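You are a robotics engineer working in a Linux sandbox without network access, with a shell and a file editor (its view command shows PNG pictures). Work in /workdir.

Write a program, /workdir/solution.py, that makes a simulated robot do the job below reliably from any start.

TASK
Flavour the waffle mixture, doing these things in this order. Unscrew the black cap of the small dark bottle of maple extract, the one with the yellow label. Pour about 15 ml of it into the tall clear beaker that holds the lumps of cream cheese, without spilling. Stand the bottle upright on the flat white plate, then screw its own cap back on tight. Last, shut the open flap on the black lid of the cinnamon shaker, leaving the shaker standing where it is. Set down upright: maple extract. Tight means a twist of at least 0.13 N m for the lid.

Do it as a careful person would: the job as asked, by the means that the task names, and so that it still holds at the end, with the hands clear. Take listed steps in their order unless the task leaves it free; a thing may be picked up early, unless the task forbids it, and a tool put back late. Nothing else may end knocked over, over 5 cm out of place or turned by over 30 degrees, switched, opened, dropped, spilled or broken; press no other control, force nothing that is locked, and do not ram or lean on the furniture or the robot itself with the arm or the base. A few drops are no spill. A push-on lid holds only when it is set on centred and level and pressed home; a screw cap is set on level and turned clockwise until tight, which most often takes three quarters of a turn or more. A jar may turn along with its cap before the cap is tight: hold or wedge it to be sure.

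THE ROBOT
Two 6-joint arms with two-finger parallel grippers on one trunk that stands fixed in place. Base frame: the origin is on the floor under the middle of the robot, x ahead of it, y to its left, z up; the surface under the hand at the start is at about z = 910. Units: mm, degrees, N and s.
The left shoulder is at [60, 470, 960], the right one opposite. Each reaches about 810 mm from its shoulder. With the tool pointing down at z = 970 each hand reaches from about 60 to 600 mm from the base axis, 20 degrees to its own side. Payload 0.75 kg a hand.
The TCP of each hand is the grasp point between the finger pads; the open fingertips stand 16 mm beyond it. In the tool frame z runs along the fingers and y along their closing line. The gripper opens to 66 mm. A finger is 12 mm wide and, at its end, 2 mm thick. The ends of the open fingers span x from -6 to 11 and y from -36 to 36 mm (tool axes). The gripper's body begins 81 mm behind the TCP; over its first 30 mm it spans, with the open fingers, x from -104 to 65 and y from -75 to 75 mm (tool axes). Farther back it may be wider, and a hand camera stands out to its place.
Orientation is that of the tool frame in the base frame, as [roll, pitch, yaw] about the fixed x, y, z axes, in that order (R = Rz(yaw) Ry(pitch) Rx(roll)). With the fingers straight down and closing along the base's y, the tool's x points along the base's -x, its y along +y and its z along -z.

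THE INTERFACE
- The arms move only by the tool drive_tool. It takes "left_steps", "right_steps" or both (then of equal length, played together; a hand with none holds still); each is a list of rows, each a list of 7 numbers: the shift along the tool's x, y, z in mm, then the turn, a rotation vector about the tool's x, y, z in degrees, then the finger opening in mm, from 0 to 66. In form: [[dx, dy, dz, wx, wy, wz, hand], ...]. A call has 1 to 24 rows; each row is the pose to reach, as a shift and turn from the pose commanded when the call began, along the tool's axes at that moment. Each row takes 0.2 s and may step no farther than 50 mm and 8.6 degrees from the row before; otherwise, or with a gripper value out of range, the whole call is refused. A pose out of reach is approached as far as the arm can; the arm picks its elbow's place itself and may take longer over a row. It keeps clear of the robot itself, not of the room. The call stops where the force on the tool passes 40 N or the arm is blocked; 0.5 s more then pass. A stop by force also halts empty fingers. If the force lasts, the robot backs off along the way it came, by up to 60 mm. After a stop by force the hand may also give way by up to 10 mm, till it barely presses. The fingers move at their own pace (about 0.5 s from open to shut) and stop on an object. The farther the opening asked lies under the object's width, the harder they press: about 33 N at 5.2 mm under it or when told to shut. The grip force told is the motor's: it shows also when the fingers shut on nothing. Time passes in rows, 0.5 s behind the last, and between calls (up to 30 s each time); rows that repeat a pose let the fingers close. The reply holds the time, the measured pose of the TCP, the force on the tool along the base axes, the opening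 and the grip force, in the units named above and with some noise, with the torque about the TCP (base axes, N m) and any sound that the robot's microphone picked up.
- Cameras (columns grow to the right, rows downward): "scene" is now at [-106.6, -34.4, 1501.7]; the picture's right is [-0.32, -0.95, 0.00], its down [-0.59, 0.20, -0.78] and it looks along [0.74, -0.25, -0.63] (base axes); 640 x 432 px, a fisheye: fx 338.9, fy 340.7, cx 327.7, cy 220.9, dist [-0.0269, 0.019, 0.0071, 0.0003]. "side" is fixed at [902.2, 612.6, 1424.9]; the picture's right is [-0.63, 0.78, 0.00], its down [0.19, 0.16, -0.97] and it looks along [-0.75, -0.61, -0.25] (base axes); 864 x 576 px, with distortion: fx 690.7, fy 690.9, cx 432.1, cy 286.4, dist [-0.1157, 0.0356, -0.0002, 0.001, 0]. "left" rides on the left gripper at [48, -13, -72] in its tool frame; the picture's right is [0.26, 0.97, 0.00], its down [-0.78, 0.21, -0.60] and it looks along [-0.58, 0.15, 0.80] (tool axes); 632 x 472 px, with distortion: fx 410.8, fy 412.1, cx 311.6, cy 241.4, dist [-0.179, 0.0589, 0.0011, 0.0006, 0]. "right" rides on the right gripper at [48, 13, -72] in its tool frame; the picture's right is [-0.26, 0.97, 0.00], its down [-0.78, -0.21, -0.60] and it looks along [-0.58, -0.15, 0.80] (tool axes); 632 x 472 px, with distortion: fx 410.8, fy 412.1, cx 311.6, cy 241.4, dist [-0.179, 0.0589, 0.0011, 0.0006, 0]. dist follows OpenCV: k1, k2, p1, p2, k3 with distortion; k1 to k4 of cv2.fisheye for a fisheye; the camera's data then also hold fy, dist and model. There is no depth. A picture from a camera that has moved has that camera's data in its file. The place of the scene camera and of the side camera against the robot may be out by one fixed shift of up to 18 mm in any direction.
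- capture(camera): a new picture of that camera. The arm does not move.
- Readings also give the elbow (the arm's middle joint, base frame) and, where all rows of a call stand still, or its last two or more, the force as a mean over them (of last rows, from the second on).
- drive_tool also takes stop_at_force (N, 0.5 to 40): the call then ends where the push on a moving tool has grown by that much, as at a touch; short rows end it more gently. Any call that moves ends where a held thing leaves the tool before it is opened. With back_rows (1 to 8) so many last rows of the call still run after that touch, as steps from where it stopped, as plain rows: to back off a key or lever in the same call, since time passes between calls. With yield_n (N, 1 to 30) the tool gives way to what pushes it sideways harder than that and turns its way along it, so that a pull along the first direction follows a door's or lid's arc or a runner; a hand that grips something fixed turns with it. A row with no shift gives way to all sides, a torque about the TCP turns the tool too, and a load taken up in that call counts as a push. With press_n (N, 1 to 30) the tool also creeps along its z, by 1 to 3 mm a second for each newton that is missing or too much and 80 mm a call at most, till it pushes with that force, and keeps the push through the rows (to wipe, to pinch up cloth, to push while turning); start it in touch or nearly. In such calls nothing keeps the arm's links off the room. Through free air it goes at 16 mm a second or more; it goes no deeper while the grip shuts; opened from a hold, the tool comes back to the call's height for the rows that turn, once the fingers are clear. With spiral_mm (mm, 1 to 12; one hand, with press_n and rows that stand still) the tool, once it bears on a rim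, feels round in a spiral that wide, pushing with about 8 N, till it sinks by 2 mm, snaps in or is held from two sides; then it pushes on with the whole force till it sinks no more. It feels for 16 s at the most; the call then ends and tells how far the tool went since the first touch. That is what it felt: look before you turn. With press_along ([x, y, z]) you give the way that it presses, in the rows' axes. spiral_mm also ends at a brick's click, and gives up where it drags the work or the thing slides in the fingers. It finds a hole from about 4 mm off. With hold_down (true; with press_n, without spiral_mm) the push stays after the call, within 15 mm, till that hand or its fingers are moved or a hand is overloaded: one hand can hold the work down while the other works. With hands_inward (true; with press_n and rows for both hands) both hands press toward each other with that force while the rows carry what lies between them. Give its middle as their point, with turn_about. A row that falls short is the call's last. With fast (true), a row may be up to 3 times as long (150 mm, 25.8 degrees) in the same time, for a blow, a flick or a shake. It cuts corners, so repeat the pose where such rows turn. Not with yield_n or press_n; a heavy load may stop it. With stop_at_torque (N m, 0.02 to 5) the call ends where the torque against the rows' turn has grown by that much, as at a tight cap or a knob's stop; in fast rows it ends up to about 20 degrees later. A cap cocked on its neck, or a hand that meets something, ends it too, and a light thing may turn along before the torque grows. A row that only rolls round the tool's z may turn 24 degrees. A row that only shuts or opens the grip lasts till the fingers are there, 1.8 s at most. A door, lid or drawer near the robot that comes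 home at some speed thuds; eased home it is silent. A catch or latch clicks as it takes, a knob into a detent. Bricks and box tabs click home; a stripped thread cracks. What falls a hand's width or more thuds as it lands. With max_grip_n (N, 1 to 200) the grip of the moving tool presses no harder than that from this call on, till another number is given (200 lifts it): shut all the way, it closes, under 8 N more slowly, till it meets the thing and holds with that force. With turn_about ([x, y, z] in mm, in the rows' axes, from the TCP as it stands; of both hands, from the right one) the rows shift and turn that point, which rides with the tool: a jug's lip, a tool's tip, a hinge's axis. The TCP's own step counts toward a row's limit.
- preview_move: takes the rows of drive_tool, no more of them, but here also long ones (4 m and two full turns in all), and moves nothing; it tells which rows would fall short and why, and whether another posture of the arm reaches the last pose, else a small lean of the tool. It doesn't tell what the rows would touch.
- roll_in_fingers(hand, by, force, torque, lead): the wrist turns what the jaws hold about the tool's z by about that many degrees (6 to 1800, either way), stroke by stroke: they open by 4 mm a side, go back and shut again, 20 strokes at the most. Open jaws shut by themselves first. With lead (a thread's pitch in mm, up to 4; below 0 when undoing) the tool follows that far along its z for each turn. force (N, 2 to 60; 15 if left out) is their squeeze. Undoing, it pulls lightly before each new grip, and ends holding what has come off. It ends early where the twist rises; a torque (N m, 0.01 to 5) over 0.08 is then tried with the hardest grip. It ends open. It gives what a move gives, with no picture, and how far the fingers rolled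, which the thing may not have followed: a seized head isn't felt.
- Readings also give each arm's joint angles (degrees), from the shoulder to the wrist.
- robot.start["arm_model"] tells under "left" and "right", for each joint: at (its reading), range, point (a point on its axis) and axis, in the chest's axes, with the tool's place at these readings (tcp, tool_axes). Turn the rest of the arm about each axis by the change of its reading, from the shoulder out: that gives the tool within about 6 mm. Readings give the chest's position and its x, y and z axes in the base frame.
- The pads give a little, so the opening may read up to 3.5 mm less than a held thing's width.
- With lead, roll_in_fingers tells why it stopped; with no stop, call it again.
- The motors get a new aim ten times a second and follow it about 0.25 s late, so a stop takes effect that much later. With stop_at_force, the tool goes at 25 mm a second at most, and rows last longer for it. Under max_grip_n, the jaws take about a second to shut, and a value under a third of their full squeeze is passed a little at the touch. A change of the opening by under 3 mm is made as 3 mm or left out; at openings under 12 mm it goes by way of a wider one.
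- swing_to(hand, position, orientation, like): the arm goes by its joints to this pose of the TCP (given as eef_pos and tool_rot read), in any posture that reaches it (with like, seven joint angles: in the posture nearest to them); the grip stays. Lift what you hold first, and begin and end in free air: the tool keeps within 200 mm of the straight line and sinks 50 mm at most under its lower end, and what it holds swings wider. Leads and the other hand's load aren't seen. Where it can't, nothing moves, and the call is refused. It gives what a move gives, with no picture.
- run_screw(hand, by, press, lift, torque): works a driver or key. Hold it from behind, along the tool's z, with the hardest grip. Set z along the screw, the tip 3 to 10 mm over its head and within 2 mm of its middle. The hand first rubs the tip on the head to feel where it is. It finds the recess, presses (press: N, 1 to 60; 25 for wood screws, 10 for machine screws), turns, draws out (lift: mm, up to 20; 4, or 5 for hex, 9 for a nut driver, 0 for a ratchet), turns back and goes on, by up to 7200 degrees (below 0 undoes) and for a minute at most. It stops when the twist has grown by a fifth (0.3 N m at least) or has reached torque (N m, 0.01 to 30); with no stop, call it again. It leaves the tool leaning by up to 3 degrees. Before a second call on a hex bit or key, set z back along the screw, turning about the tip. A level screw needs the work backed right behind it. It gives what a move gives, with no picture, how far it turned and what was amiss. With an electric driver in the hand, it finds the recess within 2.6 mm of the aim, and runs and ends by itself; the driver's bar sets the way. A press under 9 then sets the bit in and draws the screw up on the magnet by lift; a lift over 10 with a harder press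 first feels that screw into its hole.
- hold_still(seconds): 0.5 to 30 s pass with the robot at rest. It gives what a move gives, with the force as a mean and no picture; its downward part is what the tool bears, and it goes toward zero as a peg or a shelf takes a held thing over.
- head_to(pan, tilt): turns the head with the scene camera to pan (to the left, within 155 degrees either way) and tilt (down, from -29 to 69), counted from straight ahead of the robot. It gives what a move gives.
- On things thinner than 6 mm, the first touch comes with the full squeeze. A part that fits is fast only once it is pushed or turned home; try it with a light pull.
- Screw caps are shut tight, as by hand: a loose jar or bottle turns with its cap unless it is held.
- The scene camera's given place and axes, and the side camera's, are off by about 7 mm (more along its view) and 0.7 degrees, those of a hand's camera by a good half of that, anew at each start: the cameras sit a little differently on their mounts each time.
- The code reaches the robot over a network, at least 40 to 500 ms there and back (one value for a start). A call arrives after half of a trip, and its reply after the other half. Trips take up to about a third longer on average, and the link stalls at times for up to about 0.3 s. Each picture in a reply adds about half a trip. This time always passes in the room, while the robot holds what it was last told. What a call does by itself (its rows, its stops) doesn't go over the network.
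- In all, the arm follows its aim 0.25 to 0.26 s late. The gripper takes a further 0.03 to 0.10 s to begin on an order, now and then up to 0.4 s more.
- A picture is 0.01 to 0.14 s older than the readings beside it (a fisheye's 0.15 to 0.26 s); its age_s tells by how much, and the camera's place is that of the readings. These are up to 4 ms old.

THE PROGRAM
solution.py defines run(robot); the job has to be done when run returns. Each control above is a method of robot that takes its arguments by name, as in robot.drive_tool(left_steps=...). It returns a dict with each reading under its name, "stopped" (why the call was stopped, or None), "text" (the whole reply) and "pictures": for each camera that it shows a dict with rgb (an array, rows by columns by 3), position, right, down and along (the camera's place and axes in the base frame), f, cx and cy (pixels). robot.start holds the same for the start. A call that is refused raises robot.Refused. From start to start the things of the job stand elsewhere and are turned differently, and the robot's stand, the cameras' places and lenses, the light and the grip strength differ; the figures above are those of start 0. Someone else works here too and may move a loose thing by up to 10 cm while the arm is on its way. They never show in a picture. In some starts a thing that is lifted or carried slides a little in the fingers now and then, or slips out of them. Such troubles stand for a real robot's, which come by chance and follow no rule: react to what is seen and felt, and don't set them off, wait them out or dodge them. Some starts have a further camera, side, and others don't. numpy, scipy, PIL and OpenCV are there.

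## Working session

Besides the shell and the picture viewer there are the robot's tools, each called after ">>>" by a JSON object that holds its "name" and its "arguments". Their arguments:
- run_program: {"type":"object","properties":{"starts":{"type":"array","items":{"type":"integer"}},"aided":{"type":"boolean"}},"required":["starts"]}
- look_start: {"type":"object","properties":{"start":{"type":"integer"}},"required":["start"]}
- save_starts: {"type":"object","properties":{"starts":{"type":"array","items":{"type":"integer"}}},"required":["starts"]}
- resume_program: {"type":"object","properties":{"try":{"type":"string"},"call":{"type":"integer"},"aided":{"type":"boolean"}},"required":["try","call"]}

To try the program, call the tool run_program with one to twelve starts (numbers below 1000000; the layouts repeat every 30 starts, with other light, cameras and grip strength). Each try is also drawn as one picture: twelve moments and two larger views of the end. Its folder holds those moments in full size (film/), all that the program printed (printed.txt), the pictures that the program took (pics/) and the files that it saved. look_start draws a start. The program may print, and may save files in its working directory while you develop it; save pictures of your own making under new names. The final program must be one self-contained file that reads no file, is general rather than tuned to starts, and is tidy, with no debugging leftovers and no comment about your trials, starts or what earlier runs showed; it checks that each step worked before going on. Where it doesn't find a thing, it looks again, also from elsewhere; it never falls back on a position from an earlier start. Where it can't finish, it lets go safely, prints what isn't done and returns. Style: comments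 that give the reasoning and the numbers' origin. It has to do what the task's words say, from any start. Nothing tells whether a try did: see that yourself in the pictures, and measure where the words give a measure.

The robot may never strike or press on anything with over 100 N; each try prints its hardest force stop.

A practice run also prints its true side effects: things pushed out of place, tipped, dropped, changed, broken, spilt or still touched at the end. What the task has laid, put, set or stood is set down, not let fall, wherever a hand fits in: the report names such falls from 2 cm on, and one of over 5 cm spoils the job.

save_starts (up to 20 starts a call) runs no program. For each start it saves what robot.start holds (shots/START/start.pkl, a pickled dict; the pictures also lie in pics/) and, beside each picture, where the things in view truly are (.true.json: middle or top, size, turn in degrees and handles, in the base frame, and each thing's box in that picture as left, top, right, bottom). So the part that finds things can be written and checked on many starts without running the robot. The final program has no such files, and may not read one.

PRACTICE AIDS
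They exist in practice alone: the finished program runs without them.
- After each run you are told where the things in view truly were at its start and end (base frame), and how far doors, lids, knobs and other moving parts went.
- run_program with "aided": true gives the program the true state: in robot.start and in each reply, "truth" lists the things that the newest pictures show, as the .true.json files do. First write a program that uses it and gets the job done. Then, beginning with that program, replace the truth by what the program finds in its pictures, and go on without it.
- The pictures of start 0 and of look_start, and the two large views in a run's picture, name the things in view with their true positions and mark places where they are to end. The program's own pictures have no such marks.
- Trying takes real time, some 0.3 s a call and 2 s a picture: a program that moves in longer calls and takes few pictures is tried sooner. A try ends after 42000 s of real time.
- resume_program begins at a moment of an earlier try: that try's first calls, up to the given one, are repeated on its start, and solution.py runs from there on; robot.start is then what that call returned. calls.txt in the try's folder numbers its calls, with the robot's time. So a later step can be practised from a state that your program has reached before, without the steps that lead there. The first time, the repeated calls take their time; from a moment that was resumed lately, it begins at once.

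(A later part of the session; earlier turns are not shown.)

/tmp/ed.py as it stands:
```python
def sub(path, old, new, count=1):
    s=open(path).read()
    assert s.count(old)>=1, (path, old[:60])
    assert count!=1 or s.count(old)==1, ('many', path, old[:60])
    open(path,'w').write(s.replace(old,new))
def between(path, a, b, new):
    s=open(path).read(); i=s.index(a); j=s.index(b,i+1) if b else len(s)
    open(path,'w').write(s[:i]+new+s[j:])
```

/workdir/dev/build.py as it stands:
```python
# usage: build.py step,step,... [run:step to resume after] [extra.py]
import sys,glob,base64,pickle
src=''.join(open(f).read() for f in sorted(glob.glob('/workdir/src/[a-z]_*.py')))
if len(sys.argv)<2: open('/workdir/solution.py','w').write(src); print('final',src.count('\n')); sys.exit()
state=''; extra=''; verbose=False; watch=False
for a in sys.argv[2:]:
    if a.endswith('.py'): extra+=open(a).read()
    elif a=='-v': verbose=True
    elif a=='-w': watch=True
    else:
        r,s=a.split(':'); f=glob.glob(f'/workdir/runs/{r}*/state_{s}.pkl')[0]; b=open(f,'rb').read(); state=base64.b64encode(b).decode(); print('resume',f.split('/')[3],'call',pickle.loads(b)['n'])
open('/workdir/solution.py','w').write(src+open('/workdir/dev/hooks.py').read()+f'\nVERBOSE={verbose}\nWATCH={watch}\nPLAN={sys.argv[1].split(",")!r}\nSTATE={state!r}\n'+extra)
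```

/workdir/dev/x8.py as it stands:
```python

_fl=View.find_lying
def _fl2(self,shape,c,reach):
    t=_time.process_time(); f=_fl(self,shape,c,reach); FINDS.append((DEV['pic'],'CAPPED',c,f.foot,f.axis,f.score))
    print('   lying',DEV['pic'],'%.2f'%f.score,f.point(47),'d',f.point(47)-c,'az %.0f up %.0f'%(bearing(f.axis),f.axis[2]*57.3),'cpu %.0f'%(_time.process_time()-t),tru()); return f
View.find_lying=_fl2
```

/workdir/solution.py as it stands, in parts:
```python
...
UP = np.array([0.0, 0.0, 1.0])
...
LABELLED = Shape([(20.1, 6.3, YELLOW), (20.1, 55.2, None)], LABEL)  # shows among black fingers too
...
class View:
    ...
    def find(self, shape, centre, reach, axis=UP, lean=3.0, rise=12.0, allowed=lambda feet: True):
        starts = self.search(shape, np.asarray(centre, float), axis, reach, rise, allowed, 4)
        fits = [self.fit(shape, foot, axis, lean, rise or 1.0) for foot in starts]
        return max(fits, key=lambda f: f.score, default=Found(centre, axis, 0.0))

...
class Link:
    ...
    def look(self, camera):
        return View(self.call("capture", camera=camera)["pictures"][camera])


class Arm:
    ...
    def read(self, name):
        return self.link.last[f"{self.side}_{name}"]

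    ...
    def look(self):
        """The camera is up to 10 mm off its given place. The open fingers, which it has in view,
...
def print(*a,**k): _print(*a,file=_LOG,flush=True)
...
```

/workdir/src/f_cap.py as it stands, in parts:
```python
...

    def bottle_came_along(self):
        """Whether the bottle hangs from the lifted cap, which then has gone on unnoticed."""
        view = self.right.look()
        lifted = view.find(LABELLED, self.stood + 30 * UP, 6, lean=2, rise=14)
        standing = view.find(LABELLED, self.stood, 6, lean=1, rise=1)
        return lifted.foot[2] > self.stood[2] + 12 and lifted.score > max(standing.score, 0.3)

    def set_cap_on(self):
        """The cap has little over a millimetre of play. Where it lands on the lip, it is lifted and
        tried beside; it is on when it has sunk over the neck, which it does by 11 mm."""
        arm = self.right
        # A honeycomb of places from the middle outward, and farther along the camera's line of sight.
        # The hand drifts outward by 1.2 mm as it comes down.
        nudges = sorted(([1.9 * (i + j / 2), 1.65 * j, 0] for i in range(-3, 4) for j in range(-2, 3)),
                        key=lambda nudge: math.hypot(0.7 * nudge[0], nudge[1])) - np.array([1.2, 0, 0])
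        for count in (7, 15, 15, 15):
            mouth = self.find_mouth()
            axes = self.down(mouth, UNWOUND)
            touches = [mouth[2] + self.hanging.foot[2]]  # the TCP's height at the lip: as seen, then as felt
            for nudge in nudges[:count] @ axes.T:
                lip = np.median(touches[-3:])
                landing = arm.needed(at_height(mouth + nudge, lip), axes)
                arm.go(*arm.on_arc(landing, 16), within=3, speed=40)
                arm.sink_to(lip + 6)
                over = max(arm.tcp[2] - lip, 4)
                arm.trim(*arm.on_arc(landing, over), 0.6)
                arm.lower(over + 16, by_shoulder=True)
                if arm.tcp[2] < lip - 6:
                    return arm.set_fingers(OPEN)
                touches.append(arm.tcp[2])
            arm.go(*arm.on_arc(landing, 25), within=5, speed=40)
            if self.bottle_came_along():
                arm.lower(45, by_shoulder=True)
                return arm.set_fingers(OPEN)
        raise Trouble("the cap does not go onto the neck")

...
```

```bash
cd /workdir; cat > /tmp/e1.py <<'EOF'
exec(open('/tmp/ed.py').read())
between('src/f_cap.py','    def bottle_came_along','    def set_cap_on','''    def bottle_came_along(self):
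        """Whether the bottle hangs from the lifted cap, which then has gone on unnoticed. Seen from
        above, the label's height is good to about 12 mm."""
        label = self.right.look().find(LABELLED, self.stood + 30 * UP, 6, lean=2, rise=14)
        return label.score > 0.35 and label.foot[2] > self.stood[2] + 20

''')
EOF
python3 /tmp/e1.py; python3 dev/build.py fetch_bottle,hand_to_left,unscrew,park_cap,pour,stand_on_plate,cap_bottle,shut_flap dev/x4.py dev/x8.py; python3 -c "import ast;ast.parse(open('solution.py').read())"; python3 -c "
import numpy as np,math
n=sorted(([1.9 * (i + j / 2), 1.65 * j, 0] for i in range(-3, 4) for j in range(-2, 3)),key=lambda nudge: math.hypot(0.7 * nudge[0], nudge[1])) - np.array([1.2, 0, 0]); print(n[:7])"; grep -A12 "^== park_cap" runs/058_start72/log.txt | head -0; awk '/stood \[/{c++} c==1' runs/058_start72/log.txt | head -24 | cut -c1-170
```

```text
[[-1.2   0.    0.  ]
 [-3.1   0.    0.  ]
 [ 0.7   0.    0.  ]
 [-2.15  1.65  0.  ]
 [-2.15 -1.65  0.  ]
 [-0.25  1.65  0.  ]
 [-0.25 -1.65  0.  ]]
   stood [ 430.5 -538.6  907.8]
   way (90, 0, 0, 45.0) cpu 0.0 bias [-40.   -0.7   0. ]
   find (45, 'right') CAPPED 0.65 [ 423.6 -542.   910.6] d [5.5 1.1 0.6] lean [1.  1.3]
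   way (90, 0, 0, 45.0) cpu 0.0 bias [-30.1   9.2   0. ]
   find (47, 'right') CAPPED 0.63 [ 430.3 -535.   912.6] d [ 0.5 -0.7  1.3] lean [-0.2  0.2]
   find (50, 'right') CAPPED 0.58 [ 430.3 -534.1  911.6] d [ 0.9 -0.4 -1. ] lean [-0.2  0.2]
   fingers 0 51 right [ 428.3 -533.4  956.5] q [ -9.9   6.  102.7   0.2  71.6   0.1] lead [-0.2  0.3  0.2 -0.4 -0.3  0.1] gap 38.2 F [1.6, 1.0, 8.1] T 0.02
   find (54, 'right') LABELLED 0.76 [ 431.4 -529.2  984. ] d [-0.8  0.4 -6.4] lean [-1.  -1.1]
   load slid 16.4 [-0.3  0.3 61.2] [  0.7  -0.  -57.3] maple  [443.0, -540.0, 1027.0] y92.0 t2 | rel 0
   lower 74 True [ 431.3 -532.5 1019.8] by [ -3.    1.3 -46.5] 
   fingers 66 75 right [ 427.  -531.   971.4] q [ -9.4   4.6 101.4  -0.   73.9   0. ] lead [-0.   0.3  0.1 -0.2 -0.   0. ] gap 66.0 F [-4.1, 0.2, 2.0] T 0.01
   lying (78, 'scene') 0.39 [ 479.1 -560.7  923.3] d [ 50.9 -29.5  -6.7] az -47 up 0 cpu 6 maple  [440.0, -540.0, 955.0] y93.0 t0 | lid [440.0, -540.0, 995.0] y93.0 t0 | 
   way (90, 0, 0, 45.0) cpu 0.1 bias [-30.6  10.3   0. ]
   find (82, 'right') CAPPED 0.64 [ 425.8 -529.1  912. ] d [-1.5  0.8  2. ] lean [ 0.8 -0.5]
   way (90, 0, 0, 45.0) cpu 0.0 bias [-27.6   8.5   0. ]
   find (84, 'right') CAPPED 0.63 [ 431.2 -532.4  912.4] d [ 0.7 -0.6 -0. ] lean [-0.3  0.1]
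   find (89, 'right') CAPPED 0.56 [ 430.3 -532.7  911.3] d [ 0.8 -0.7 -1.1] lean [-0.5  0.3]
   fingers 0 90 right [ 429.  -530.7  957.5] q [ -9.5   6.3 102.1   0.4  72.4  -0.1] lead [ 0.   0.2 -0.4 -0.1 -0.1  0.1] gap 38.2 F [-9.6, 1.9, 0.2] T -0.04
   find (93, 'right') LABELLED 0.70 [ 426.1 -533.1 1003.2] d [-0.5  1.5 13.9] lean [-1.6  1.1]
   load slid -3.9 [ 0.7  0.1 42.3] [  1.6   0.6 -57.3] maple  [438.0, -542.0, 1045.0] y93.0 t1 | rel 0
   find (96, 'right') LABELLED 0.86 [109.2 -39.  991.3] d [-1.5  0.7  6.3] lean [-0.5  0.8]
   load slid 3.6 [ 1.9  0.4 46. ] [ -0.4   0.  -57.3] maple  [126.0, -38.0, 1032.0] y95.0 t0 | rel 0
== fetch_bottle call 96 t 167.7 real 375 maple  [126.0, -38.0, 1032.0] y95.0 t0 | lid [126.0, -38.0, 1072.0] y95.0 t0 | rel 0
   find (99, 'left') LABELLED 0.82 [144.2 -19.6 998.2] d [35.  19.4  6.9] lean [4.2 4.3]
```

>>> {"name": "run_program", "arguments": {"starts": [72,76,77,79,91,93,94,95,96,97,101,103], "aided": true}}

```text
start 72: the program ran to its end; ended at 609 s after 318 calls; force stops 1, the hardest at 40 N; side effects: none; picture: runs/059_start72/film.png
truly, at the start (base frame, mm): maple extract bottle middle [498.0, -167.0, 955.0], turned -158.0 degrees; mixing beaker middle [479.0, -65.0, 1005.0], turned 83.0 degrees; side plate middle [410.0, -331.0, 920.0], turned -4.0 degrees; cinnamon shaker flap middle [429.0, 130.0, 1055.0], turned to 88.0 degrees (shut 0.0, open 110.0); tongs middle [564.0, -481.0, 925.0], turned -90.0 degrees; cinnamon shaker cap middle [430.0, 130.0, 1029.0], turned -90.0 degrees; lid middle [498.0, -167.0, 995.0], turned -158.0 degrees; cereal bowl middle [614.0, 327.0, 962.0], turned -90.0 degrees; cinnamon shaker middle [430.0, 130.0, 972.0], turned -90.0 degrees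; stick blender middle [625.0, -391.0, 940.0], turned -90.0 degrees; blender button middle [625.0, -282.0, 969.0], slid to -0.0 (shut 0.0, open 3.0)
truly, at the end (base frame, mm): maple extract bottle middle [406.0, -328.0, 962.0], turned 151.0 degrees; mixing beaker middle [479.0, -65.0, 1005.0], turned 83.0 degrees; side plate middle [410.0, -331.0, 920.0], turned -5.0 degrees; cinnamon shaker flap middle [429.0, 130.0, 1055.0], turned to 86.8 degrees (shut 0.0, open 110.0); cinnamon shaker cap middle [430.0, 130.0, 1029.0], turned -90.0 degrees; cinnamon shaker middle [430.0, 130.0, 972.0], turned -90.0 degrees; cream cheese slice middle [494.0, -67.0, 971.0]; lid middle [406.0, -328.0, 1002.0], turned -122.0 degrees; cream cheese lump middle [479.0, -69.0, 939.0]; teaspoon measure middle [645.0, 87.0, 935.0], turned 166.0 degrees; half teaspoon measure middle [670.0, 107.0, 933.0], turned 160.0 degrees; sweetener bottle cap middle [568.0, -65.0, 917.0], turned -90.0 degrees; cereal bowl middle [614.0, 327.0, 962.0], turned -90.0 degrees; amber sweetener bottle middle [699.0, 44.0, 976.0], turned -90.0 degrees; tablespoon measure middle [681.0, 135.0, 938.0], turned 173.0 degrees; cutlery drawer middle [496.0, 115.0, 758.0], slid to 0.0 (shut 0.0, open 360.0)
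truly, parts that move: cinnamon shaker flap turns from 0 (shut) to 110 (open) degrees: 88 at the start, 86.8 to 88 on the way, 86.8 at the end; blender button slides from 0 (shut) to 3 (open) mm: -0 at the start, -0 to -0 on the way, -0 at the end; left gadget drawer slides from 0 (shut) to 360 (open) mm: 0 at the start, 0 to 0 on the way, 0 at the end; right gadget drawer slides from 0 (shut) to 360 (open) mm: 0 at the start, 0 to 0 on the way, 0 at the end; cutlery drawer slides from 0 (shut) to 360 (open) mm: 0 at the start, 0 to 0 on the way, 0 at the end
list()}")
<run_path>.Trouble: the left hand cannot reach [395.0, 125.0, 1081.0]

start 76: the program ran to its end; ended at 505 s after 370 calls; force stops 2, the hardest at 40 N; side effects: none; picture: runs/059_start76/film.png
truly, at the start (base frame, mm): maple extract bottle middle [457.0, -51.0, 955.0], turned -75.0 degrees; mixing beaker middle [410.0, 200.0, 1005.0], turned 118.0 degrees; side plate middle [402.0, -225.0, 920.0], turned 35.0 degrees; cinnamon shaker flap middle [429.0, 330.0, 1055.0], turned to 88.0 degrees (shut 0.0, open 110.0); cinnamon shaker cap middle [430.0, 330.0, 1029.0], turned -90.0 degrees; cinnamon shaker middle [430.0, 330.0, 972.0], turned -90.0 degrees; cream cheese slice middle [423.0, 207.0, 971.0]; cream cheese lump middle [412.0, 197.0, 939.0]; cereal bowl middle [614.0, 527.0, 962.0], turned -90.0 degrees; blender beater disc middle [625.0, -367.0, 940.0], turned to -0.0 degrees (shut 0.0, open 360.0); tongs middle [564.0, -281.0, 925.0], turned -90.0 degrees
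truly, at the end (base frame, mm): maple extract bottle middle [394.0, -229.0, 962.0], turned -146.0 degrees; mixing beaker middle [410.0, 200.0, 1005.0], turned 118.0 degrees; side plate middle [402.0, -225.0, 920.0], turned 35.0 degrees; cinnamon shaker flap middle [416.0, 330.0, 1041.0], turned to -0.0 degrees (shut 0.0, open 110.0); cinnamon shaker cap middle [430.0, 330.0, 1029.0], turned -90.0 degrees; cinnamon shaker middle [430.0, 330.0, 972.0], turned -90.0 degrees; lid middle [394.0, -229.0, 1002.0], turned -73.0 degrees; cream cheese slice middle [423.0, 207.0, 971.0]; cream cheese lump middle [412.0, 197.0, 939.0]; cereal bowl middle [614.0, 527.0, 962.0], turned -90.0 degrees; blender beater disc middle [625.0, -367.0, 940.0], turned to -0.0 degrees (shut 0.0, open 360.0); tongs middle [564.0, -281.0, 925.0], turned -90.0 degrees
truly, parts that move: cinnamon shaker flap turns from 0 (shut) to 110 (open) degrees: 88 at the start, -0 to 89.5 on the way, -0 at the end; blender beater disc turns from 0 (shut) to 360 (open) degrees: -0 at the start, -0 to -0 on the way, -0 at the end; blender button slides from 0 (shut) to 3 (open) mm: -0 at the start, -0 to -0 on the way, -0 at the end; left gadget drawer slides from 0 (shut) to 360 (open) mm: 0 at the start, 0 to 0 on the way, 0 at the end; right gadget drawer slides from 0 (shut) to 360 (open) mm: 0 at the start, 0 to 0 on the way, 0 at the end; cutlery drawer slides from 0 (shut) to 360 (open) mm: 0 at the start, 0 to 0 on the way, 0 at the end

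start 77: the program ran to its end; ended at 500 s after 346 calls; force stops 3, the hardest at 40 N; side effects: none; picture: runs/059_start77/film.png
truly, at the start (base frame, mm): maple extract bottle middle [313.0, -133.0, 955.0], turned 116.0 degrees; mixing beaker middle [428.0, -2.0, 1005.0], turned -163.0 degrees; side plate middle [434.0, -389.0, 920.0], turned -98.0 degrees; cinnamon shaker flap middle [429.0, 130.0, 1055.0], turned to 88.0 degrees (shut 0.0, open 110.0); tongs middle [564.0, -481.0, 925.0], turned -90.0 degrees; lid middle [313.0, -133.0, 995.0], turned 116.0 degrees; cinnamon shaker cap middle [430.0, 130.0, 1029.0], turned -90.0 degrees; cereal bowl middle [614.0, 327.0, 962.0], turned -90.0 degrees; cinnamon shaker middle [430.0, 130.0, 972.0], turned -90.0 degrees; stick blender middle [625.0, -391.0, 940.0], turned -90.0 degrees; blender button middle [625.0, -282.0, 969.0], slid to -0.0 (shut 0.0, open 3.0)
truly, at the end (base frame, mm): maple extract bottle middle [432.0, -395.0, 962.0], turned -126.0 degrees; mixing beaker middle [428.0, -2.0, 1005.0], turned -163.0 degrees; side plate middle [434.0, -389.0, 920.0], turned -98.0 degrees; cinnamon shaker flap middle [416.0, 130.0, 1041.0], turned to -0.0 degrees (shut 0.0, open 110.0); lid middle [432.0, -395.0, 1002.0], turned -61.0 degrees; tongs middle [564.0, -481.0, 925.0], turned -90.0 degrees; cinnamon shaker cap middle [430.0, 130.0, 1029.0], turned -90.0 degrees; cereal bowl middle [614.0, 327.0, 962.0], turned -90.0 degrees; cinnamon shaker middle [430.0, 130.0, 972.0], turned -90.0 degrees; stick blender middle [625.0, -391.0, 940.0], turned -90.0 degrees; blender button middle [625.0, -282.0, 969.0], slid to -0.0 (shut 0.0, open 3.0)
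truly, parts that move: cinnamon shaker flap turns from 0 (shut) to 110 (open) degrees: 88 at the start, -0 to 88 on the way, -0 at the end; blender button slides from 0 (shut) to 3 (open) mm: -0 at the start, -0 to -0 on the way, -0 at the end; left gadget drawer slides from 0 (shut) to 360 (open) mm: 0 at the start, 0 to 0 on the way, 0 at the end; cutlery drawer slides from 0 (shut) to 360 (open) mm: 0 at the start, 0 to 0 on the way, 0 at the end; right gadget drawer slides from 0 (shut) to 360 (open) mm: 0 at the start, 0 to 0 on the way, 0 at the end

start 79: the program ran to its end; ended at 673 s after 422 calls; force stops 1, the hardest at 40 N; side effects: none; picture: runs/059_start79/film.png
truly, at the start (base frame, mm): maple extract bottle middle [420.0, 98.0, 955.0], turned -37.0 degrees; mixing beaker middle [544.0, 172.0, 1005.0], turned 51.0 degrees; side plate middle [485.0, -251.0, 920.0], turned -15.0 degrees; cinnamon shaker flap middle [529.0, 330.0, 1055.0], turned to 88.0 degrees (shut 0.0, open 110.0); cinnamon shaker cap middle [530.0, 330.0, 1029.0], turned -90.0 degrees; cinnamon shaker middle [530.0, 330.0, 972.0], turned -90.0 degrees; lid middle [420.0, 98.0, 995.0], turned -37.0 degrees; cream cheese slice middle [555.0, 163.0, 971.0]; cream cheese lump middle [542.0, 169.0, 939.0]
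truly, at the end (base frame, mm): maple extract bottle middle [478.0, -252.0, 962.0], turned 51.0 degrees; mixing beaker middle [544.0, 172.0, 1005.0], turned 51.0 degrees; side plate middle [485.0, -251.0, 920.0], turned -15.0 degrees; cinnamon shaker flap middle [516.0, 330.0, 1041.0], turned to -0.0 degrees (shut 0.0, open 110.0); cinnamon shaker cap middle [530.0, 330.0, 1029.0], turned -90.0 degrees; cinnamon shaker middle [530.0, 330.0, 972.0], turned -90.0 degrees; lid middle [478.0, -252.0, 1002.0], turned 89.0 degrees; cream cheese slice middle [555.0, 163.0, 971.0]; cream cheese lump middle [542.0, 169.0, 939.0]
truly, parts that move: cinnamon shaker flap turns from 0 (shut) to 110 (open) degrees: 88 at the start, -0 to 88 on the way, -0 at the end; blender button slides from 0 (shut) to 3 (open) mm: -0 at the start, -0 to -0 on the way, -0 at the end; left gadget drawer slides from 0 (shut) to 360 (open) mm: 0 at the start, 0 to 0 on the way, 0 at the end; cutlery drawer slides from 0 (shut) to 360 (open) mm: 0 at the start, 0 to 0 on the way, 0 at the end; right gadget drawer slides from 0 (shut) to 360 (open) mm: 0 at the start, 0 to 0 on the way, 0 at the end; blender beater disc turns from 0 (shut) to 360 (open) degrees: -0 at the start, -0 to -0 on the way, -0 at the end

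start 91: the program ran to its end; ended at 640 s after 434 calls; force stops 1, the hardest at 40 N; side effects: none; picture: runs/059_start91/film.png
truly, at the start (base frame, mm): maple extract bottle middle [551.0, -137.0, 955.0], turned 64.0 degrees; mixing beaker middle [419.0, -100.0, 1005.0], turned 9.0 degrees; side plate middle [445.0, -391.0, 920.0], turned 161.0 degrees; cinnamon shaker flap middle [479.0, 80.0, 1055.0], turned to 88.0 degrees (shut 0.0, open 110.0); tongs middle [614.0, -531.0, 925.0], turned -90.0 degrees; cream cheese slice middle [421.0, -115.0, 971.0]; blender button middle [675.0, -332.0, 969.0], slid to -0.0 (shut 0.0, open 3.0); stick blender middle [675.0, -441.0, 940.0], turned -90.0 degrees; cream cheese lump middle [415.0, -101.0, 939.0]; lid middle [551.0, -137.0, 995.0], turned 64.0 degrees
truly, at the end (base frame, mm): maple extract bottle middle [440.0, -388.0, 962.0], turned 109.0 degrees; mixing beaker middle [419.0, -100.0, 1005.0], turned 9.0 degrees; side plate middle [445.0, -391.0, 920.0], turned 160.0 degrees; cinnamon shaker flap middle [471.0, 79.0, 1041.0], turned to -0.0 degrees (shut 0.0, open 110.0); lid middle [440.0, -388.0, 1002.0], turned 158.0 degrees; tongs middle [614.0, -531.0, 925.0], turned -90.0 degrees; cream cheese slice middle [421.0, -115.0, 971.0]; cream cheese lump middle [415.0, -101.0, 939.0]
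truly, parts that move: cinnamon shaker flap turns from 0 (shut) to 110 (open) degrees: 88 at the start, -0 to 91.5 on the way, -0 at the end; blender button slides from 0 (shut) to 3 (open) mm: -0 at the start, -0 to -0 on the way, -0 at the end; left gadget drawer slides from 0 (shut) to 360 (open) mm: 0 at the start, 0 to 0 on the way, 0 at the end; right gadget drawer slides from 0 (shut) to 360 (open) mm: 0 at the start, 0 to 0 on the way, 0 at the end; cutlery drawer slides from 0 (shut) to 360 (open) mm: 0 at the start, 0 to 0 on the way, 0 at the end

start 93: the program ran to its end; ended at 568 s after 456 calls; force stops 2, the hardest at 40 N; side effects: none; picture: runs/059_start93/film.png
truly, at the start (base frame, mm): maple extract bottle middle [457.0, 2.0, 955.0], turned 72.0 degrees; mixing beaker middle [496.0, 120.0, 1005.0], turned 5.0 degrees; side plate middle [385.0, -221.0, 920.0], turned 52.0 degrees; cinnamon shaker flap middle [429.0, 230.0, 1055.0], turned to 88.0 degrees (shut 0.0, open 110.0); cinnamon shaker cap middle [430.0, 230.0, 1029.0], turned -90.0 degrees; cinnamon shaker middle [430.0, 230.0, 972.0], turned -90.0 degrees; tongs middle [564.0, -381.0, 925.0], turned -90.0 degrees; cereal bowl middle [614.0, 427.0, 962.0], turned -90.0 degrees
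truly, at the end (base frame, mm): maple extract bottle middle [371.0, -200.0, 962.0], turned -104.0 degrees; mixing beaker middle [496.0, 120.0, 1005.0], turned 5.0 degrees; side plate middle [385.0, -221.0, 920.0], turned 51.0 degrees; cinnamon shaker flap middle [416.0, 230.0, 1041.0], turned to -0.0 degrees (shut 0.0, open 110.0); cinnamon shaker cap middle [430.0, 230.0, 1029.0], turned -90.0 degrees; lid middle [371.0, -200.0, 1002.0], turned -41.0 degrees; cinnamon shaker middle [430.0, 230.0, 972.0], turned -90.0 degrees; cereal bowl middle [614.0, 427.0, 962.0], turned -90.0 degrees; tongs middle [564.0, -381.0, 925.0], turned -90.0 degrees
truly, parts that move: cinnamon shaker flap turns from 0 (shut) to 110 (open) degrees: 88 at the start, -0 to 88 on the way, -0 at the end; blender button slides from 0 (shut) to 3 (open) mm: -0 at the start, -0 to -0 on the way, -0 at the end; left gadget drawer slides from 0 (shut) to 360 (open) mm: 0 at the start, 0 to 0 on the way, 0 at the end; cutlery drawer slides from 0 (shut) to 360 (open) mm: 0 at the start, 0 to 0 on the way, 0 at the end; right gadget drawer slides from 0 (shut) to 360 (open) mm: 0 at the start, 0 to 0 on the way, 0 at the end

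start 94: the program ran to its end; ended at 502 s after 362 calls; force stops 0; side effects: none; picture: runs/059_start94/film.png
truly, at the start (base frame, mm): maple extract bottle middle [296.0, -269.0, 955.0], turned 83.0 degrees; mixing beaker middle [340.0, -63.0, 1005.0], turned -180.0 degrees; side plate middle [345.0, -424.0, 920.0], turned -66.0 degrees; cinnamon shaker flap middle [379.0, 130.0, 1055.0], turned to 88.0 degrees (shut 0.0, open 110.0); lid middle [296.0, -269.0, 995.0], turned 83.0 degrees; tongs middle [514.0, -481.0, 925.0], turned -90.0 degrees; cereal bowl middle [564.0, 327.0, 962.0], turned -90.0 degrees; cinnamon shaker cap middle [380.0, 130.0, 1029.0], turned -90.0 degrees; stick blender middle [575.0, -391.0, 940.0], turned -90.0 degrees; blender button middle [575.0, -282.0, 969.0], slid to -0.0 (shut 0.0, open 3.0); cinnamon shaker middle [380.0, 130.0, 972.0], turned -90.0 degrees; left gadget drawer middle [447.0, -343.0, 758.0], slid to 0.0 (shut 0.0, open 360.0)
truly, at the end (base frame, mm): maple extract bottle middle [353.0, -418.0, 962.0], turned -146.0 degrees; mixing beaker middle [340.0, -63.0, 1005.0], turned -180.0 degrees; side plate middle [345.0, -424.0, 920.0], turned -67.0 degrees; cinnamon shaker flap middle [366.0, 130.0, 1041.0], turned to -0.0 degrees (shut 0.0, open 110.0); lid middle [353.0, -418.0, 1002.0], turned -92.0 degrees; tongs middle [514.0, -481.0, 925.0], turned -90.0 degrees; cereal bowl middle [564.0, 327.0, 962.0], turned -90.0 degrees; cinnamon shaker cap middle [380.0, 130.0, 1029.0], turned -90.0 degrees; stick blender middle [575.0, -391.0, 940.0], turned -90.0 degrees; blender button middle [575.0, -282.0, 969.0], slid to -0.0 (shut 0.0, open 3.0); cinnamon shaker middle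 [380.0, 130.0, 972.0], turned -90.0 degrees
truly, parts that move: cinnamon shaker flap turns from 0 (shut) to 110 (open) degrees: 88 at the start, -0 to 88 on the way, -0 at the end; blender button slides from 0 (shut) to 3 (open) mm: -0 at the start, -0 to -0 on the way, -0 at the end; left gadget drawer slides from 0 (shut) to 360 (open) mm: 0 at the start, 0 to 0 on the way, 0 at the end; cutlery drawer slides from 0 (shut) to 360 (open) mm: 0 at the start, 0 to 0 on the way, 0 at the end; right gadget drawer slides from 0 (shut) to 360 (open) mm: 0 at the start, 0 to 0 on the way, 0 at the end

start 95: the program ran to its end; ended at 450 s after 284 calls; force stops 0; side effects: none; picture: runs/059_start95/film.png
truly, at the start (base frame, mm): maple extract bottle middle [349.0, -127.0, 955.0], turned -50.0 degrees; mixing beaker middle [424.0, 46.0, 1005.0], turned -7.0 degrees; side plate middle [327.0, -289.0, 920.0], turned -146.0 degrees; cinnamon shaker flap middle [379.0, 180.0, 1055.0], turned to 88.0 degrees (shut 0.0, open 110.0); tongs middle [514.0, -431.0, 925.0], turned -90.0 degrees; cinnamon shaker cap middle [380.0, 180.0, 1029.0], turned -90.0 degrees; cereal bowl middle [564.0, 377.0, 962.0], turned -90.0 degrees; cinnamon shaker middle [380.0, 180.0, 972.0], turned -90.0 degrees; lid middle [349.0, -127.0, 995.0], turned -50.0 degrees; stick blender middle [575.0, -341.0, 940.0], turned -90.0 degrees; blender button middle [575.0, -232.0, 969.0], slid to -0.0 (shut 0.0, open 3.0)
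truly, at the end (base frame, mm): maple extract bottle middle [326.0, -286.0, 962.0], turned 142.0 degrees; mixing beaker middle [424.0, 46.0, 1005.0], turned -7.0 degrees; side plate middle [327.0, -289.0, 920.0], turned -147.0 degrees; cinnamon shaker flap middle [366.0, 180.0, 1041.0], turned to -0.0 degrees (shut 0.0, open 110.0); lid middle [326.0, -286.0, 1002.0], turned -163.0 degrees; cinnamon shaker cap middle [380.0, 180.0, 1029.0], turned -90.0 degrees; tongs middle [514.0, -431.0, 925.0], turned -90.0 degrees; cereal bowl middle [564.0, 377.0, 962.0], turned -90.0 degrees; cinnamon shaker middle [380.0, 180.0, 972.0], turned -90.0 degrees; stick blender middle [575.0, -341.0, 940.0], turned -90.0 degrees; blender button middle [575.0, -232.0, 969.0], slid to -0.0 (shut 0.0, open 3.0)
truly, parts that move: cinnamon shaker flap turns from 0 (shut) to 110 (open) degrees: 88 at the start, -0 to 88 on the way, -0 at the end; blender button slides from 0 (shut) to 3 (open) mm: -0 at the start, -0 to -0 on the way, -0 at the end; left gadget drawer slides from 0 (shut) to 360 (open) mm: 0 at the start, 0 to 0 on the way, 0 at the end; cutlery drawer slides from 0 (shut) to 360 (open) mm: 0 at the start, 0 to 0 on the way, 0 at the end; right gadget drawer slides from 0 (shut) to 360 (open) mm: 0 at the start, 0 to 0 on the way, 0 at the end

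start 96: the program ran to its end; ended at 516 s after 317 calls; force stops 1, the hardest at 40 N; side effects: none; picture: runs/059_start96/film.png
truly, at the start (base frame, mm): maple extract bottle middle [355.0, -183.0, 955.0], turned -11.0 degrees; mixing beaker middle [326.0, 47.0, 1005.0], turned -166.0 degrees; side plate middle [390.0, -313.0, 920.0], turned 90.0 degrees; cinnamon shaker flap middle [379.0, 180.0, 1055.0], turned to 88.0 degrees (shut 0.0, open 110.0); tongs middle [514.0, -431.0, 925.0], turned -90.0 degrees; cinnamon shaker cap middle [380.0, 180.0, 1029.0], turned -90.0 degrees; lid middle [355.0, -183.0, 995.0], turned -11.0 degrees; cereal bowl middle [564.0, 377.0, 962.0], turned -90.0 degrees; cinnamon shaker middle [380.0, 180.0, 972.0], turned -90.0 degrees; stick blender middle [575.0, -341.0, 940.0], turned -90.0 degrees; blender button middle [575.0, -232.0, 969.0], slid to -0.0 (shut 0.0, open 3.0)
truly, at the end (base frame, mm): maple extract bottle middle [389.0, -309.0, 962.0], turned 64.0 degrees; mixing beaker middle [326.0, 47.0, 1005.0], turned -166.0 degrees; side plate middle [390.0, -313.0, 920.0], turned 90.0 degrees; cinnamon shaker flap middle [366.0, 180.0, 1041.0], turned to -0.0 degrees (shut 0.0, open 110.0); lid middle [389.0, -309.0, 1002.0], turned 124.0 degrees; tongs middle [514.0, -431.0, 925.0], turned -90.0 degrees; cinnamon shaker cap middle [380.0, 180.0, 1029.0], turned -90.0 degrees; cereal bowl middle [564.0, 377.0, 962.0], turned -90.0 degrees; cinnamon shaker middle [380.0, 180.0, 972.0], turned -90.0 degrees; stick blender middle [575.0, -341.0, 940.0], turned -90.0 degrees; blender button middle [575.0, -232.0, 969.0], slid to -0.0 (shut 0.0, open 3.0); paper towel middle [640.0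, -638.0, 911.0], its own corners [[503.0, -568.0, 911.0], [508.0, -718.0, 911.0], [777.0, -708.0, 911.0], [772.0, -558.0, 911.0]], 100% lying open
truly, parts that move: cinnamon shaker flap turns from 0 (shut) to 110 (open) degrees: 88 at the start, -0 to 88 on the way, -0 at the end; blender button slides from 0 (shut) to 3 (open) mm: -0 at the start, -0 to -0 on the way, -0 at the end; left gadget drawer slides from 0 (shut) to 360 (open) mm: 0 at the start, 0 to 0 on the way, 0 at the end; cutlery drawer slides from 0 (shut) to 360 (open) mm: 0 at the start, 0 to 0 on the way, 0 at the end; right gadget drawer slides from 0 (shut) to 360 (open) mm: 0 at the start, 0 to 0 on the way, 0 at the end

start 97: the program ran to its end; ended at 474 s after 296 calls; force stops 0; side effects: none; picture: runs/059_start97/film.png
truly, at the start (base frame, mm): maple extract bottle middle [374.0, -193.0, 955.0], turned -5.0 degrees; mixing beaker middle [416.0, 36.0, 1005.0], turned 116.0 degrees; side plate middle [329.0, -374.0, 920.0], turned 100.0 degrees; cinnamon shaker flap middle [379.0, 180.0, 1055.0], turned to 88.0 degrees (shut 0.0, open 110.0); tongs middle [514.0, -431.0, 925.0], turned -90.0 degrees; cinnamon shaker cap middle [380.0, 180.0, 1029.0], turned -90.0 degrees; lid middle [374.0, -193.0, 995.0], turned -5.0 degrees; cereal bowl middle [564.0, 377.0, 962.0], turned -90.0 degrees; blender beater disc middle [575.0, -517.0, 940.0], turned to -0.0 degrees (shut 0.0, open 360.0); cinnamon shaker middle [380.0, 180.0, 972.0], turned -90.0 degrees; stick blender middle [575.0, -341.0, 940.0], turned -90.0 degrees; blender button middle [575.0, -232.0, 969.0], slid to -0.0 (shut 0.0, open 3.0)
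truly, at the end (base frame, mm): maple extract bottle middle [319.0, -352.0, 962.0], turned 134.0 degrees; mixing beaker middle [416.0, 36.0, 1005.0], turned 116.0 degrees; side plate middle [329.0, -374.0, 920.0], turned 100.0 degrees; cinnamon shaker flap middle [366.0, 180.0, 1041.0], turned to -0.0 degrees (shut 0.0, open 110.0); lid middle [319.0, -352.0, 1002.0], turned -164.0 degrees; tongs middle [514.0, -431.0, 925.0], turned -90.0 degrees; cinnamon shaker cap middle [380.0, 180.0, 1029.0], turned -90.0 degrees; cereal bowl middle [564.0, 377.0, 962.0], turned -90.0 degrees; blender beater disc middle [575.0, -517.0, 940.0], turned to -0.0 degrees (shut 0.0, open 360.0); cinnamon shaker middle [380.0, 180.0, 972.0], turned -90.0 degrees; stick blender middle [575.0, -341.0, 940.0], turned -90.0 degrees; blender button middle [575.0, -232.0, 969.0], slid to -0.0 (shut 0.0, open 3.0)
truly, parts that move: cinnamon shaker flap turns from 0 (shut) to 110 (open) degrees: 88 at the start, -0 to 88 on the way, -0 at the end; blender beater disc turns from 0 (shut) to 360 (open) degrees: -0 at the start, -0 to -0 on the way, -0 at the end; blender button slides from 0 (shut) to 3 (open) mm: -0 at the start, -0 to -0 on the way, -0 at the end; left gadget drawer slides from 0 (shut) to 360 (open) mm: 0 at the start, 0 to 0 on the way, 0 at the end; cutlery drawer slides from 0 (shut) to 360 (open) mm: 0 at the start, 0 to 0 on the way, 0 at the end; right gadget drawer slides from 0 (shut) to 360 (open) mm: 0 at the start, 0 to 0 on the way, 0 at the end

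start 101: the program ran to its end; ended at 61 s after 24 calls; force stops 0; side effects: extract tipped; picture: runs/059_start101/film.png
truly, at the start (base frame, mm): maple extract bottle middle [562.0, -35.0, 955.0], turned 61.0 degrees; mixing beaker middle [605.0, 125.0, 1005.0], turned 98.0 degrees; side plate middle [535.0, -244.0, 920.0], turned 134.0 degrees; cinnamon shaker flap middle [579.0, 280.0, 1055.0], turned to 88.0 degrees (shut 0.0, open 110.0); cinnamon shaker cap middle [580.0, 280.0, 1029.0], turned -90.0 degrees; cinnamon shaker middle [580.0, 280.0, 972.0], turned -90.0 degrees
truly, at the end (base frame, mm): maple extract bottle middle [610.0, -68.0, 930.0], turned 81.0 degrees; mixing beaker middle [605.0, 125.0, 1005.0], turned 98.0 degrees; side plate middle [535.0, -244.0, 920.0], turned 134.0 degrees; cinnamon shaker flap middle [579.0, 280.0, 1055.0], turned to 88.0 degrees (shut 0.0, open 110.0); cinnamon shaker cap middle [580.0, 280.0, 1029.0], turned -90.0 degrees; cinnamon shaker middle [580.0, 280.0, 972.0], turned -90.0 degrees
truly, parts that move: cinnamon shaker flap turns from 0 (shut) to 110 (open) degrees: 88 at the start, 88 to 88 on the way, 88 at the end; blender button slides from 0 (shut) to 3 (open) mm: -0 at the start, -0 to -0 on the way, -0 at the end; left gadget drawer slides from 0 (shut) to 360 (open) mm: 0 at the start, 0 to 0 on the way, 0 at the end; blender beater disc turns from 0 (shut) to 360 (open) degrees: -0 at the start, -0 to -0 on the way, -0 at the end
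list()}")
<run_path>.Trouble: the right hand cannot reach [612.0, -71.0, 930.0]

start 103: the program ran to its end; ended at 449 s after 321 calls; force stops 1, the hardest at 40 N; side effects: none; picture: runs/059_start103/film.png
truly, at the start (base frame, mm): maple extract bottle middle [299.0, -184.0, 955.0], turned 91.0 degrees; mixing beaker middle [370.0, -47.0, 1005.0], turned -70.0 degrees; side plate middle [347.0, -331.0, 920.0], turned 28.0 degrees; cinnamon shaker flap middle [379.0, 130.0, 1055.0], turned to 88.0 degrees (shut 0.0, open 110.0); tongs middle [514.0, -481.0, 925.0], turned -90.0 degrees; lid middle [299.0, -184.0, 995.0], turned 91.0 degrees; cereal bowl middle [564.0, 327.0, 962.0], turned -90.0 degrees; cinnamon shaker cap middle [380.0, 130.0, 1029.0], turned -90.0 degrees; stick blender middle [575.0, -391.0, 940.0], turned -90.0 degrees; blender button middle [575.0, -282.0, 969.0], slid to -0.0 (shut 0.0, open 3.0); cinnamon shaker middle [380.0, 130.0, 972.0], turned -90.0 degrees; left gadget drawer middle [447.0, -343.0, 758.0], slid to 0.0 (shut 0.0, open 360.0)
truly, at the end (base frame, mm): maple extract bottle middle [348.0, -331.0, 962.0], turned 154.0 degrees; mixing beaker middle [370.0, -47.0, 1005.0], turned -70.0 degrees; side plate middle [347.0, -331.0, 920.0], turned 27.0 degrees; cinnamon shaker flap middle [366.0, 130.0, 1041.0], turned to -0.0 degrees (shut 0.0, open 110.0); lid middle [348.0, -331.0, 1002.0], turned -153.0 degrees; tongs middle [514.0, -481.0, 925.0], turned -90.0 degrees; cereal bowl middle [564.0, 327.0, 962.0], turned -90.0 degrees; cinnamon shaker cap middle [380.0, 130.0, 1029.0], turned -90.0 degrees; stick blender middle [575.0, -391.0, 940.0], turned -90.0 degrees; blender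 button middle [575.0, -282.0, 969.0], slid to -0.0 (shut 0.0, open 3.0); cinnamon shaker middle [380.0, 130.0, 972.0], turned -90.0 degrees
truly, parts that move: cinnamon shaker flap turns from 0 (shut) to 110 (open) degrees: 88 at the start, -0 to 88 on the way, -0 at the end; blender button slides from 0 (shut) to 3 (open) mm: -0 at the start, -0 to -0 on the way, -0 at the end; left gadget drawer slides from 0 (shut) to 360 (open) mm: 0 at the start, 0 to 0 on the way, 0 at the end; cutlery drawer slides from 0 (shut) to 360 (open) mm: 0 at the start, 0 to 0 on the way, 0 at the end; right gadget drawer slides from 0 (shut) to 360 (open) mm: 0 at the start, 0 to 0 on the way, 0 at the end
```

```bash
cd /workdir; python3 dev/sum.py 59 | sed -E 's/\| low.*//' | sed -E 's/stopped in row [0-9]+ \(([a-z]+) hand\): the force on the tool passed its limit at 40 N[^|]*/\1 force /g; s/\([0-9,.-]+\) \| //g; s/> [0-9]+ heard: click/click/' | cut -c1-420
```

```text
059_start101 | STOP 18 stopped in row 6 (right hand): the held thing left the tool; the commanded pose is now the measured one | FAIL fetch_bottle [('fetch_bottle', 1138), ('fetch_fallen', 1113), ('needed', 594)] <run_path>.Trouble: the right hand cannot reach [612.0, -71.0, 930 | landings None 
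059_start103 | slid-4.0 | slid-0.1 | hc16.0 | stood 911.1 | slid-5.3 | stood 920.8 | hc15.5 | sd15.5 | sd16.4 | hc16.4 | true13.0 | mouth err [2.4 0.1] | STOP 287 right force | click | TURN 271 | landings 1 
059_start72 | slid0.6 | stood 910.0 | slid-3.0 | slid4.0 | hc16.0 | stood 910.9 | slid-0.9 | stood 916.0 | hc16.6 | sd19.6 | sd19.6 | hc16.6 | true15.8 | mouth err [2.1 0.1] | STOP 280 right force | FAIL shut_flap [('shut_flap', 1570), ('go', 673), ('needed', 594)] <run_path>.Trouble: the left hand cannot reach [395.0, 125.0, 1081.0] | TURN 264 | landings 1 
059_start76 | slid0.2 | stood 909.3 | slid-0.2 | slid-4.0 | hc16.0 | stood 915.0 | slid-5.0 | stood 921.5 | hc15.6 | sd15.7 | sd15.7 | hc15.6 | true13.8 | mouth err [ 2.1 -0.1] | STOP 321 right force | STOP 338 right force | click | TURN 264 | landings 3 
059_start77 | slid-3.8 | slid0.2 | hc16.0 | stood 909.6 | slid-2.6 | stood 919.0 | hc17.1 | sd18.2 | sd18.0 | hc17.0 | true17.0 | mouth err [2.6 0.1] | STOP 271 right force | STOP 276 right force | STOP 293 right force | click | TURN 267 | landings 3 
059_start79 | slid-1.3 | STOP 21 stopped in row 6 (right hand): the held thing left the tool; the commanded pose is now the measured one | > 21 heard: thud | slid-0.0 | stood 906.6 | slid8.6 | slid-3.6 | slid-0.3 | hc16.0 | stood 910.2 | slid-4.5 | stood 920.0 | hc17.4 | sd19.8 | sd19.9 | hc17.5 | true12.8 | mouth err [-1.4 -0.6] | STOP 369 right force | click | TURN 266 | landings 1 
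059_start91 | slid20.7 | STOP 61 stopped in row 7 (right hand): the held thing left the tool; the commanded pose is now the measured one | slid0.0 | stood 909.0 | slid-5.4 | slid1.4 | hc16.0 | stood 910.1 | slid-5.0 | stood 921.5 | hc15.8 | sd18.7 | sd18.3 | hc15.5 | true13.9 | mouth err [ 0.6 -0.9] | STOP 373 right force | click | TURN 269 | landings 2 
059_start93 | slid-0.2 | stood 907.3 | slid-5.9 | slid-0.7 | hc16.0 | stood 910.1 | slid-1.5 | stood 918.1 | hc17.1 | sd19.7 | sd15.8 | hc16.1 | sd18.7 | hc16.1 | true18.5 | mouth err [ 0.4 -0.5] | STOP 389 right force | STOP 394 right force | click | TURN 266 | landings 8 
059_start94 | slid0.7 | slid-4.8 | hc16.0 | stood 909.5 | slid-2.0 | stood 918.8 | hc16.3 | sd17.9 | sd19.7 | hc18.1 | true15.0 | mouth err [ 2.9 -2.6] | click | TURN 265 | landings 7 
059_start95 | slid-4.7 | slid1.2 | hc16.0 | stood 911.0 | slid-4.7 | stood 920.8 | hc16.4 | sd18.7 | sd18.5 | hc16.2 | true17.7 | mouth err [ 1.  -0.3] | click | TURN 264 | landings 1 
059_start96 | slid-1.2 | slid-0.3 | hc16.0 | stood 910.2 | slid-4.7 | stood 920.0 | hc15.1 | sd17.2 | sd19.3 | hc17.1 | true15.9 | mouth err [-0.7 -1.4] | STOP 284 right force | click | TURN 264 | landings 1 
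059_start97 | slid-2.8 | slid-1.9 | hc16.0 | stood 910.7 | slid-1.8 | stood 920.2 | hc16.5 | sd18.5 | sd18.3 | hc16.3 | true14.5 | mouth err [ 2.1 -0.8] | click | TURN 264 | landings 1 
```

```bash
cd /workdir; awk '/== cap_bottle/,0' runs/059_start72/log.txt | cut -c1-250; echo; cut -c1-250 runs/059_start101/log.txt;  awk '/== cap_bottle/,0' runs/059_start91/log.txt | cut -c1-200
```

```text
== cap_bottle call 304 t 578.9 real 251 maple  [406.0, -328.0, 962.0] y151.0 t0 | lid [406.0, -328.0, 1002.0] y-122.0 t0 | rel 87
   find (307, 'left') LID 0.99 [ 424.2  115.6 1050.6] d [ -7.8 -40.    9.6] lean [-0.6  2.9]
   find (309, 'left') LID 0.99 [ 421.4  117.6 1046.5] d [-2.8  2.  -4.2] lean [-0.2 -0. ]
   lid [ 421.4  117.6 1046.5] forward 179 pitch 55 [('cinnamon shaker flap', [429.0, 130.0, 1055.0]), ('cinnamon shaker cap', [430.0, 130.0, 1029.0])]
   fingers 0 310 left [ 416.4  120.7 1114.1] q [ 45.7   5.1  80.2  -3.7  59.9 171.8] lead [ 0.1  0.1 -0.6 -0.3  0.1  0.2] gap 0.0 F [-0.5, 1.3, 3.8] T -0.01
FAIL shut_flap [('shut_flap', 1570), ('go', 673), ('needed', 594)] <run_path>.Trouble: the left hand cannot reach [395.0, 125.0, 1081.0]
    315 left [ 438.   123.9 1084.6] q [ 43.1   7.   83.9  -2.2  53.3 168.6] lead [ 0.1 -1.8 -0.3 -0.3 -0.2  0.3] gap 0.0 F [15.4, -12.5, 6.7] T -0.03
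    315 right [ 296.8 -473.4 1158.3] q [ -1.1 -19.9  91.3   0.3 109.   -1. ] lead [ 1.1 -0.4 -0.2 -0.8  0.3  1.2] gap 65.8 F [4.3, -0.1, 0.8] T 0.01

   way (50, 0, 0, 45.0) cpu 3.5 bias [0. 0. 0.]
   find (7, 'right') CAPPED 0.76 [564.2 -30.9 913.4] d [13.3 -5.6  3.4] lean [ 2.1 -0.1]
   way (50, 0, 0, 45.0) cpu 2.9 bias [21.2 -4.9  0. ]
   find (10, 'right') CAPPED 0.72 [571.9 -29.6 918.4] d [-0.1  0.6  8.4] lean [-0.3  0.1]
   way (50, 0, 0, 45.0) cpu 3.7 bias [20.3 -4.   0. ]
   find (12, 'right') CAPPED 0.73 [569.5 -30.7 917.6] d [-1.3 -1.3 -0.2] lean [-1.9 -1.5]
   find (14, 'right') CAPPED 0.62 [561.1 -35.6 911.4] d [-0.8  1.   0.8] lean [-0.9 -1. ]
   fingers 0 15 right [556.  -40.6 950.8] q [40.8 39.  60.5  0.5 41.7 -0.1] lead [-0.2 -0.3 -0.1  0.4 -0.5 -0.1] gap 38.6 F [-16.6, -13.9, -0.2] T -0.02
   STOP 18 stopped in row 6 (right hand): the held thing left the tool; the commanded pose is now the measured one
   fingers 66 19 right [ 530.8  -60.7 1047.7] q [40.9 28.1 61.3  0.3 50.  -0.2] lead [ 0.   0.  -0.   0.  -0.1  0.1] gap 66.0 F [-4.6, -3.6, -1.5] T 0.01
   lying (21, 'scene') 0.71 [613.1 -57.5 919.6] d [ 82.3   2.7 -10.4] az -11 up 0 cpu 9 maple  [610.0, -68.0, 930.0] y81.0 t90 | lid [649.0, -74.0, 930.0] y81.0 t90 | rel 0
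FAIL fetch_bottle [('fetch_bottle', 1138), ('fetch_fallen', 1113), ('needed', 594)] <run_path>.Trouble: the right hand cannot reach [612.0, -71.0, 930.0]
    21 left [ 300.   469.9 1158. ] q [  0.1 -19.2  90.8  -0.1 109.    0.1] lead [ 0.  -0.1  0.  -0.  -0.2  0. ] gap 66.0 F [0.4, 0.4, -0.3] T 0.0
    21 right [ 295.7 -472.3 1166.3] q [ -1.7 -21.7  91.2   1.5 107.5  -1.6] lead [ 1.5 -0.2  0.  -1.2  0.8  1.4] gap 66.0 F [10.0, 0.6, 7.1] T -0.05
== cap_bottle call 394 t 577.0 real 212 maple  [440.0, -388.0, 962.0] y109.0 t0 | lid [440.0, -388.0, 1002.0] y158.0 t0 | rel 49
   find (397, 'left') LID 0.98 [ 478.5   85.3 1034. ] d [-7.5  6.6 -7. ] lean [-0.1 -0.1]
   find (399, 'left') LID 0.92 [ 482.3   85.7 1034.5] d [3.8 0.4 0.5] lean [-0.4 -0.3]
   lid [ 482.3   85.7 1034.5] forward 171 pitch 45 [('cinnamon shaker flap', [479.0, 80.0, 1055.0]), ('cinnamon shaker cap', [480.0, 80.0, 1029.0])]
   fingers 0 400 left [ 472.1   91.5 1087.1] q [ 42.5  12.1  79.7   0.3  44.3 165. ] lead [ 0.3 -2.7  0.2 -0.3 -0.6  0.3] gap 0.0 F [5.0, -3.8, -2.9] T 0.0
   lower 425 True [ 455.9   97.2 1066.5] by [ -0.9   2.1 -15.6] 
   bear 426 10 F [4.8, -3.8, 8.7] T 0.03 [ 454.7   99.9 1050.8] q6 166 lean [ 31.1 -28.4] 
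   bear 427 18 F [3.7, -6.6, 15.0] T -0.01 [ 454.3   99.8 1050.6] q6 166 lean [ 30.9 -28.5] 
   bear 428 26 F [9.8, -9.0, 23.1] T 0.0 [ 454.5  100.5 1050.3] q6 166 lean [ 31.  -28.5] 
    > 429 heard: click
   bear 429 32 F [10.4, -9.0, 31.0] T -0.03 [ 454.9  101.9 1049. ] q6 167 lean [ 31.1 -28.1] 
   fingers 66 433 left [ 454.6   96.9 1106.4] q [ 43.9   8.   82.5  -1.9  44.  167.3] lead [ 0.1 -2.2 -1.1  0.2  0.3 -0.4] gap 66.1 F [2.3, -2.3, -5.4] T -0.01
== shut_flap call 434 t 639.9 real 78 maple  [440.0, -388.0, 962.0] y109.0 t0 | lid [440.0, -388.0, 1002.0] y158.0 t0 | rel 49
```

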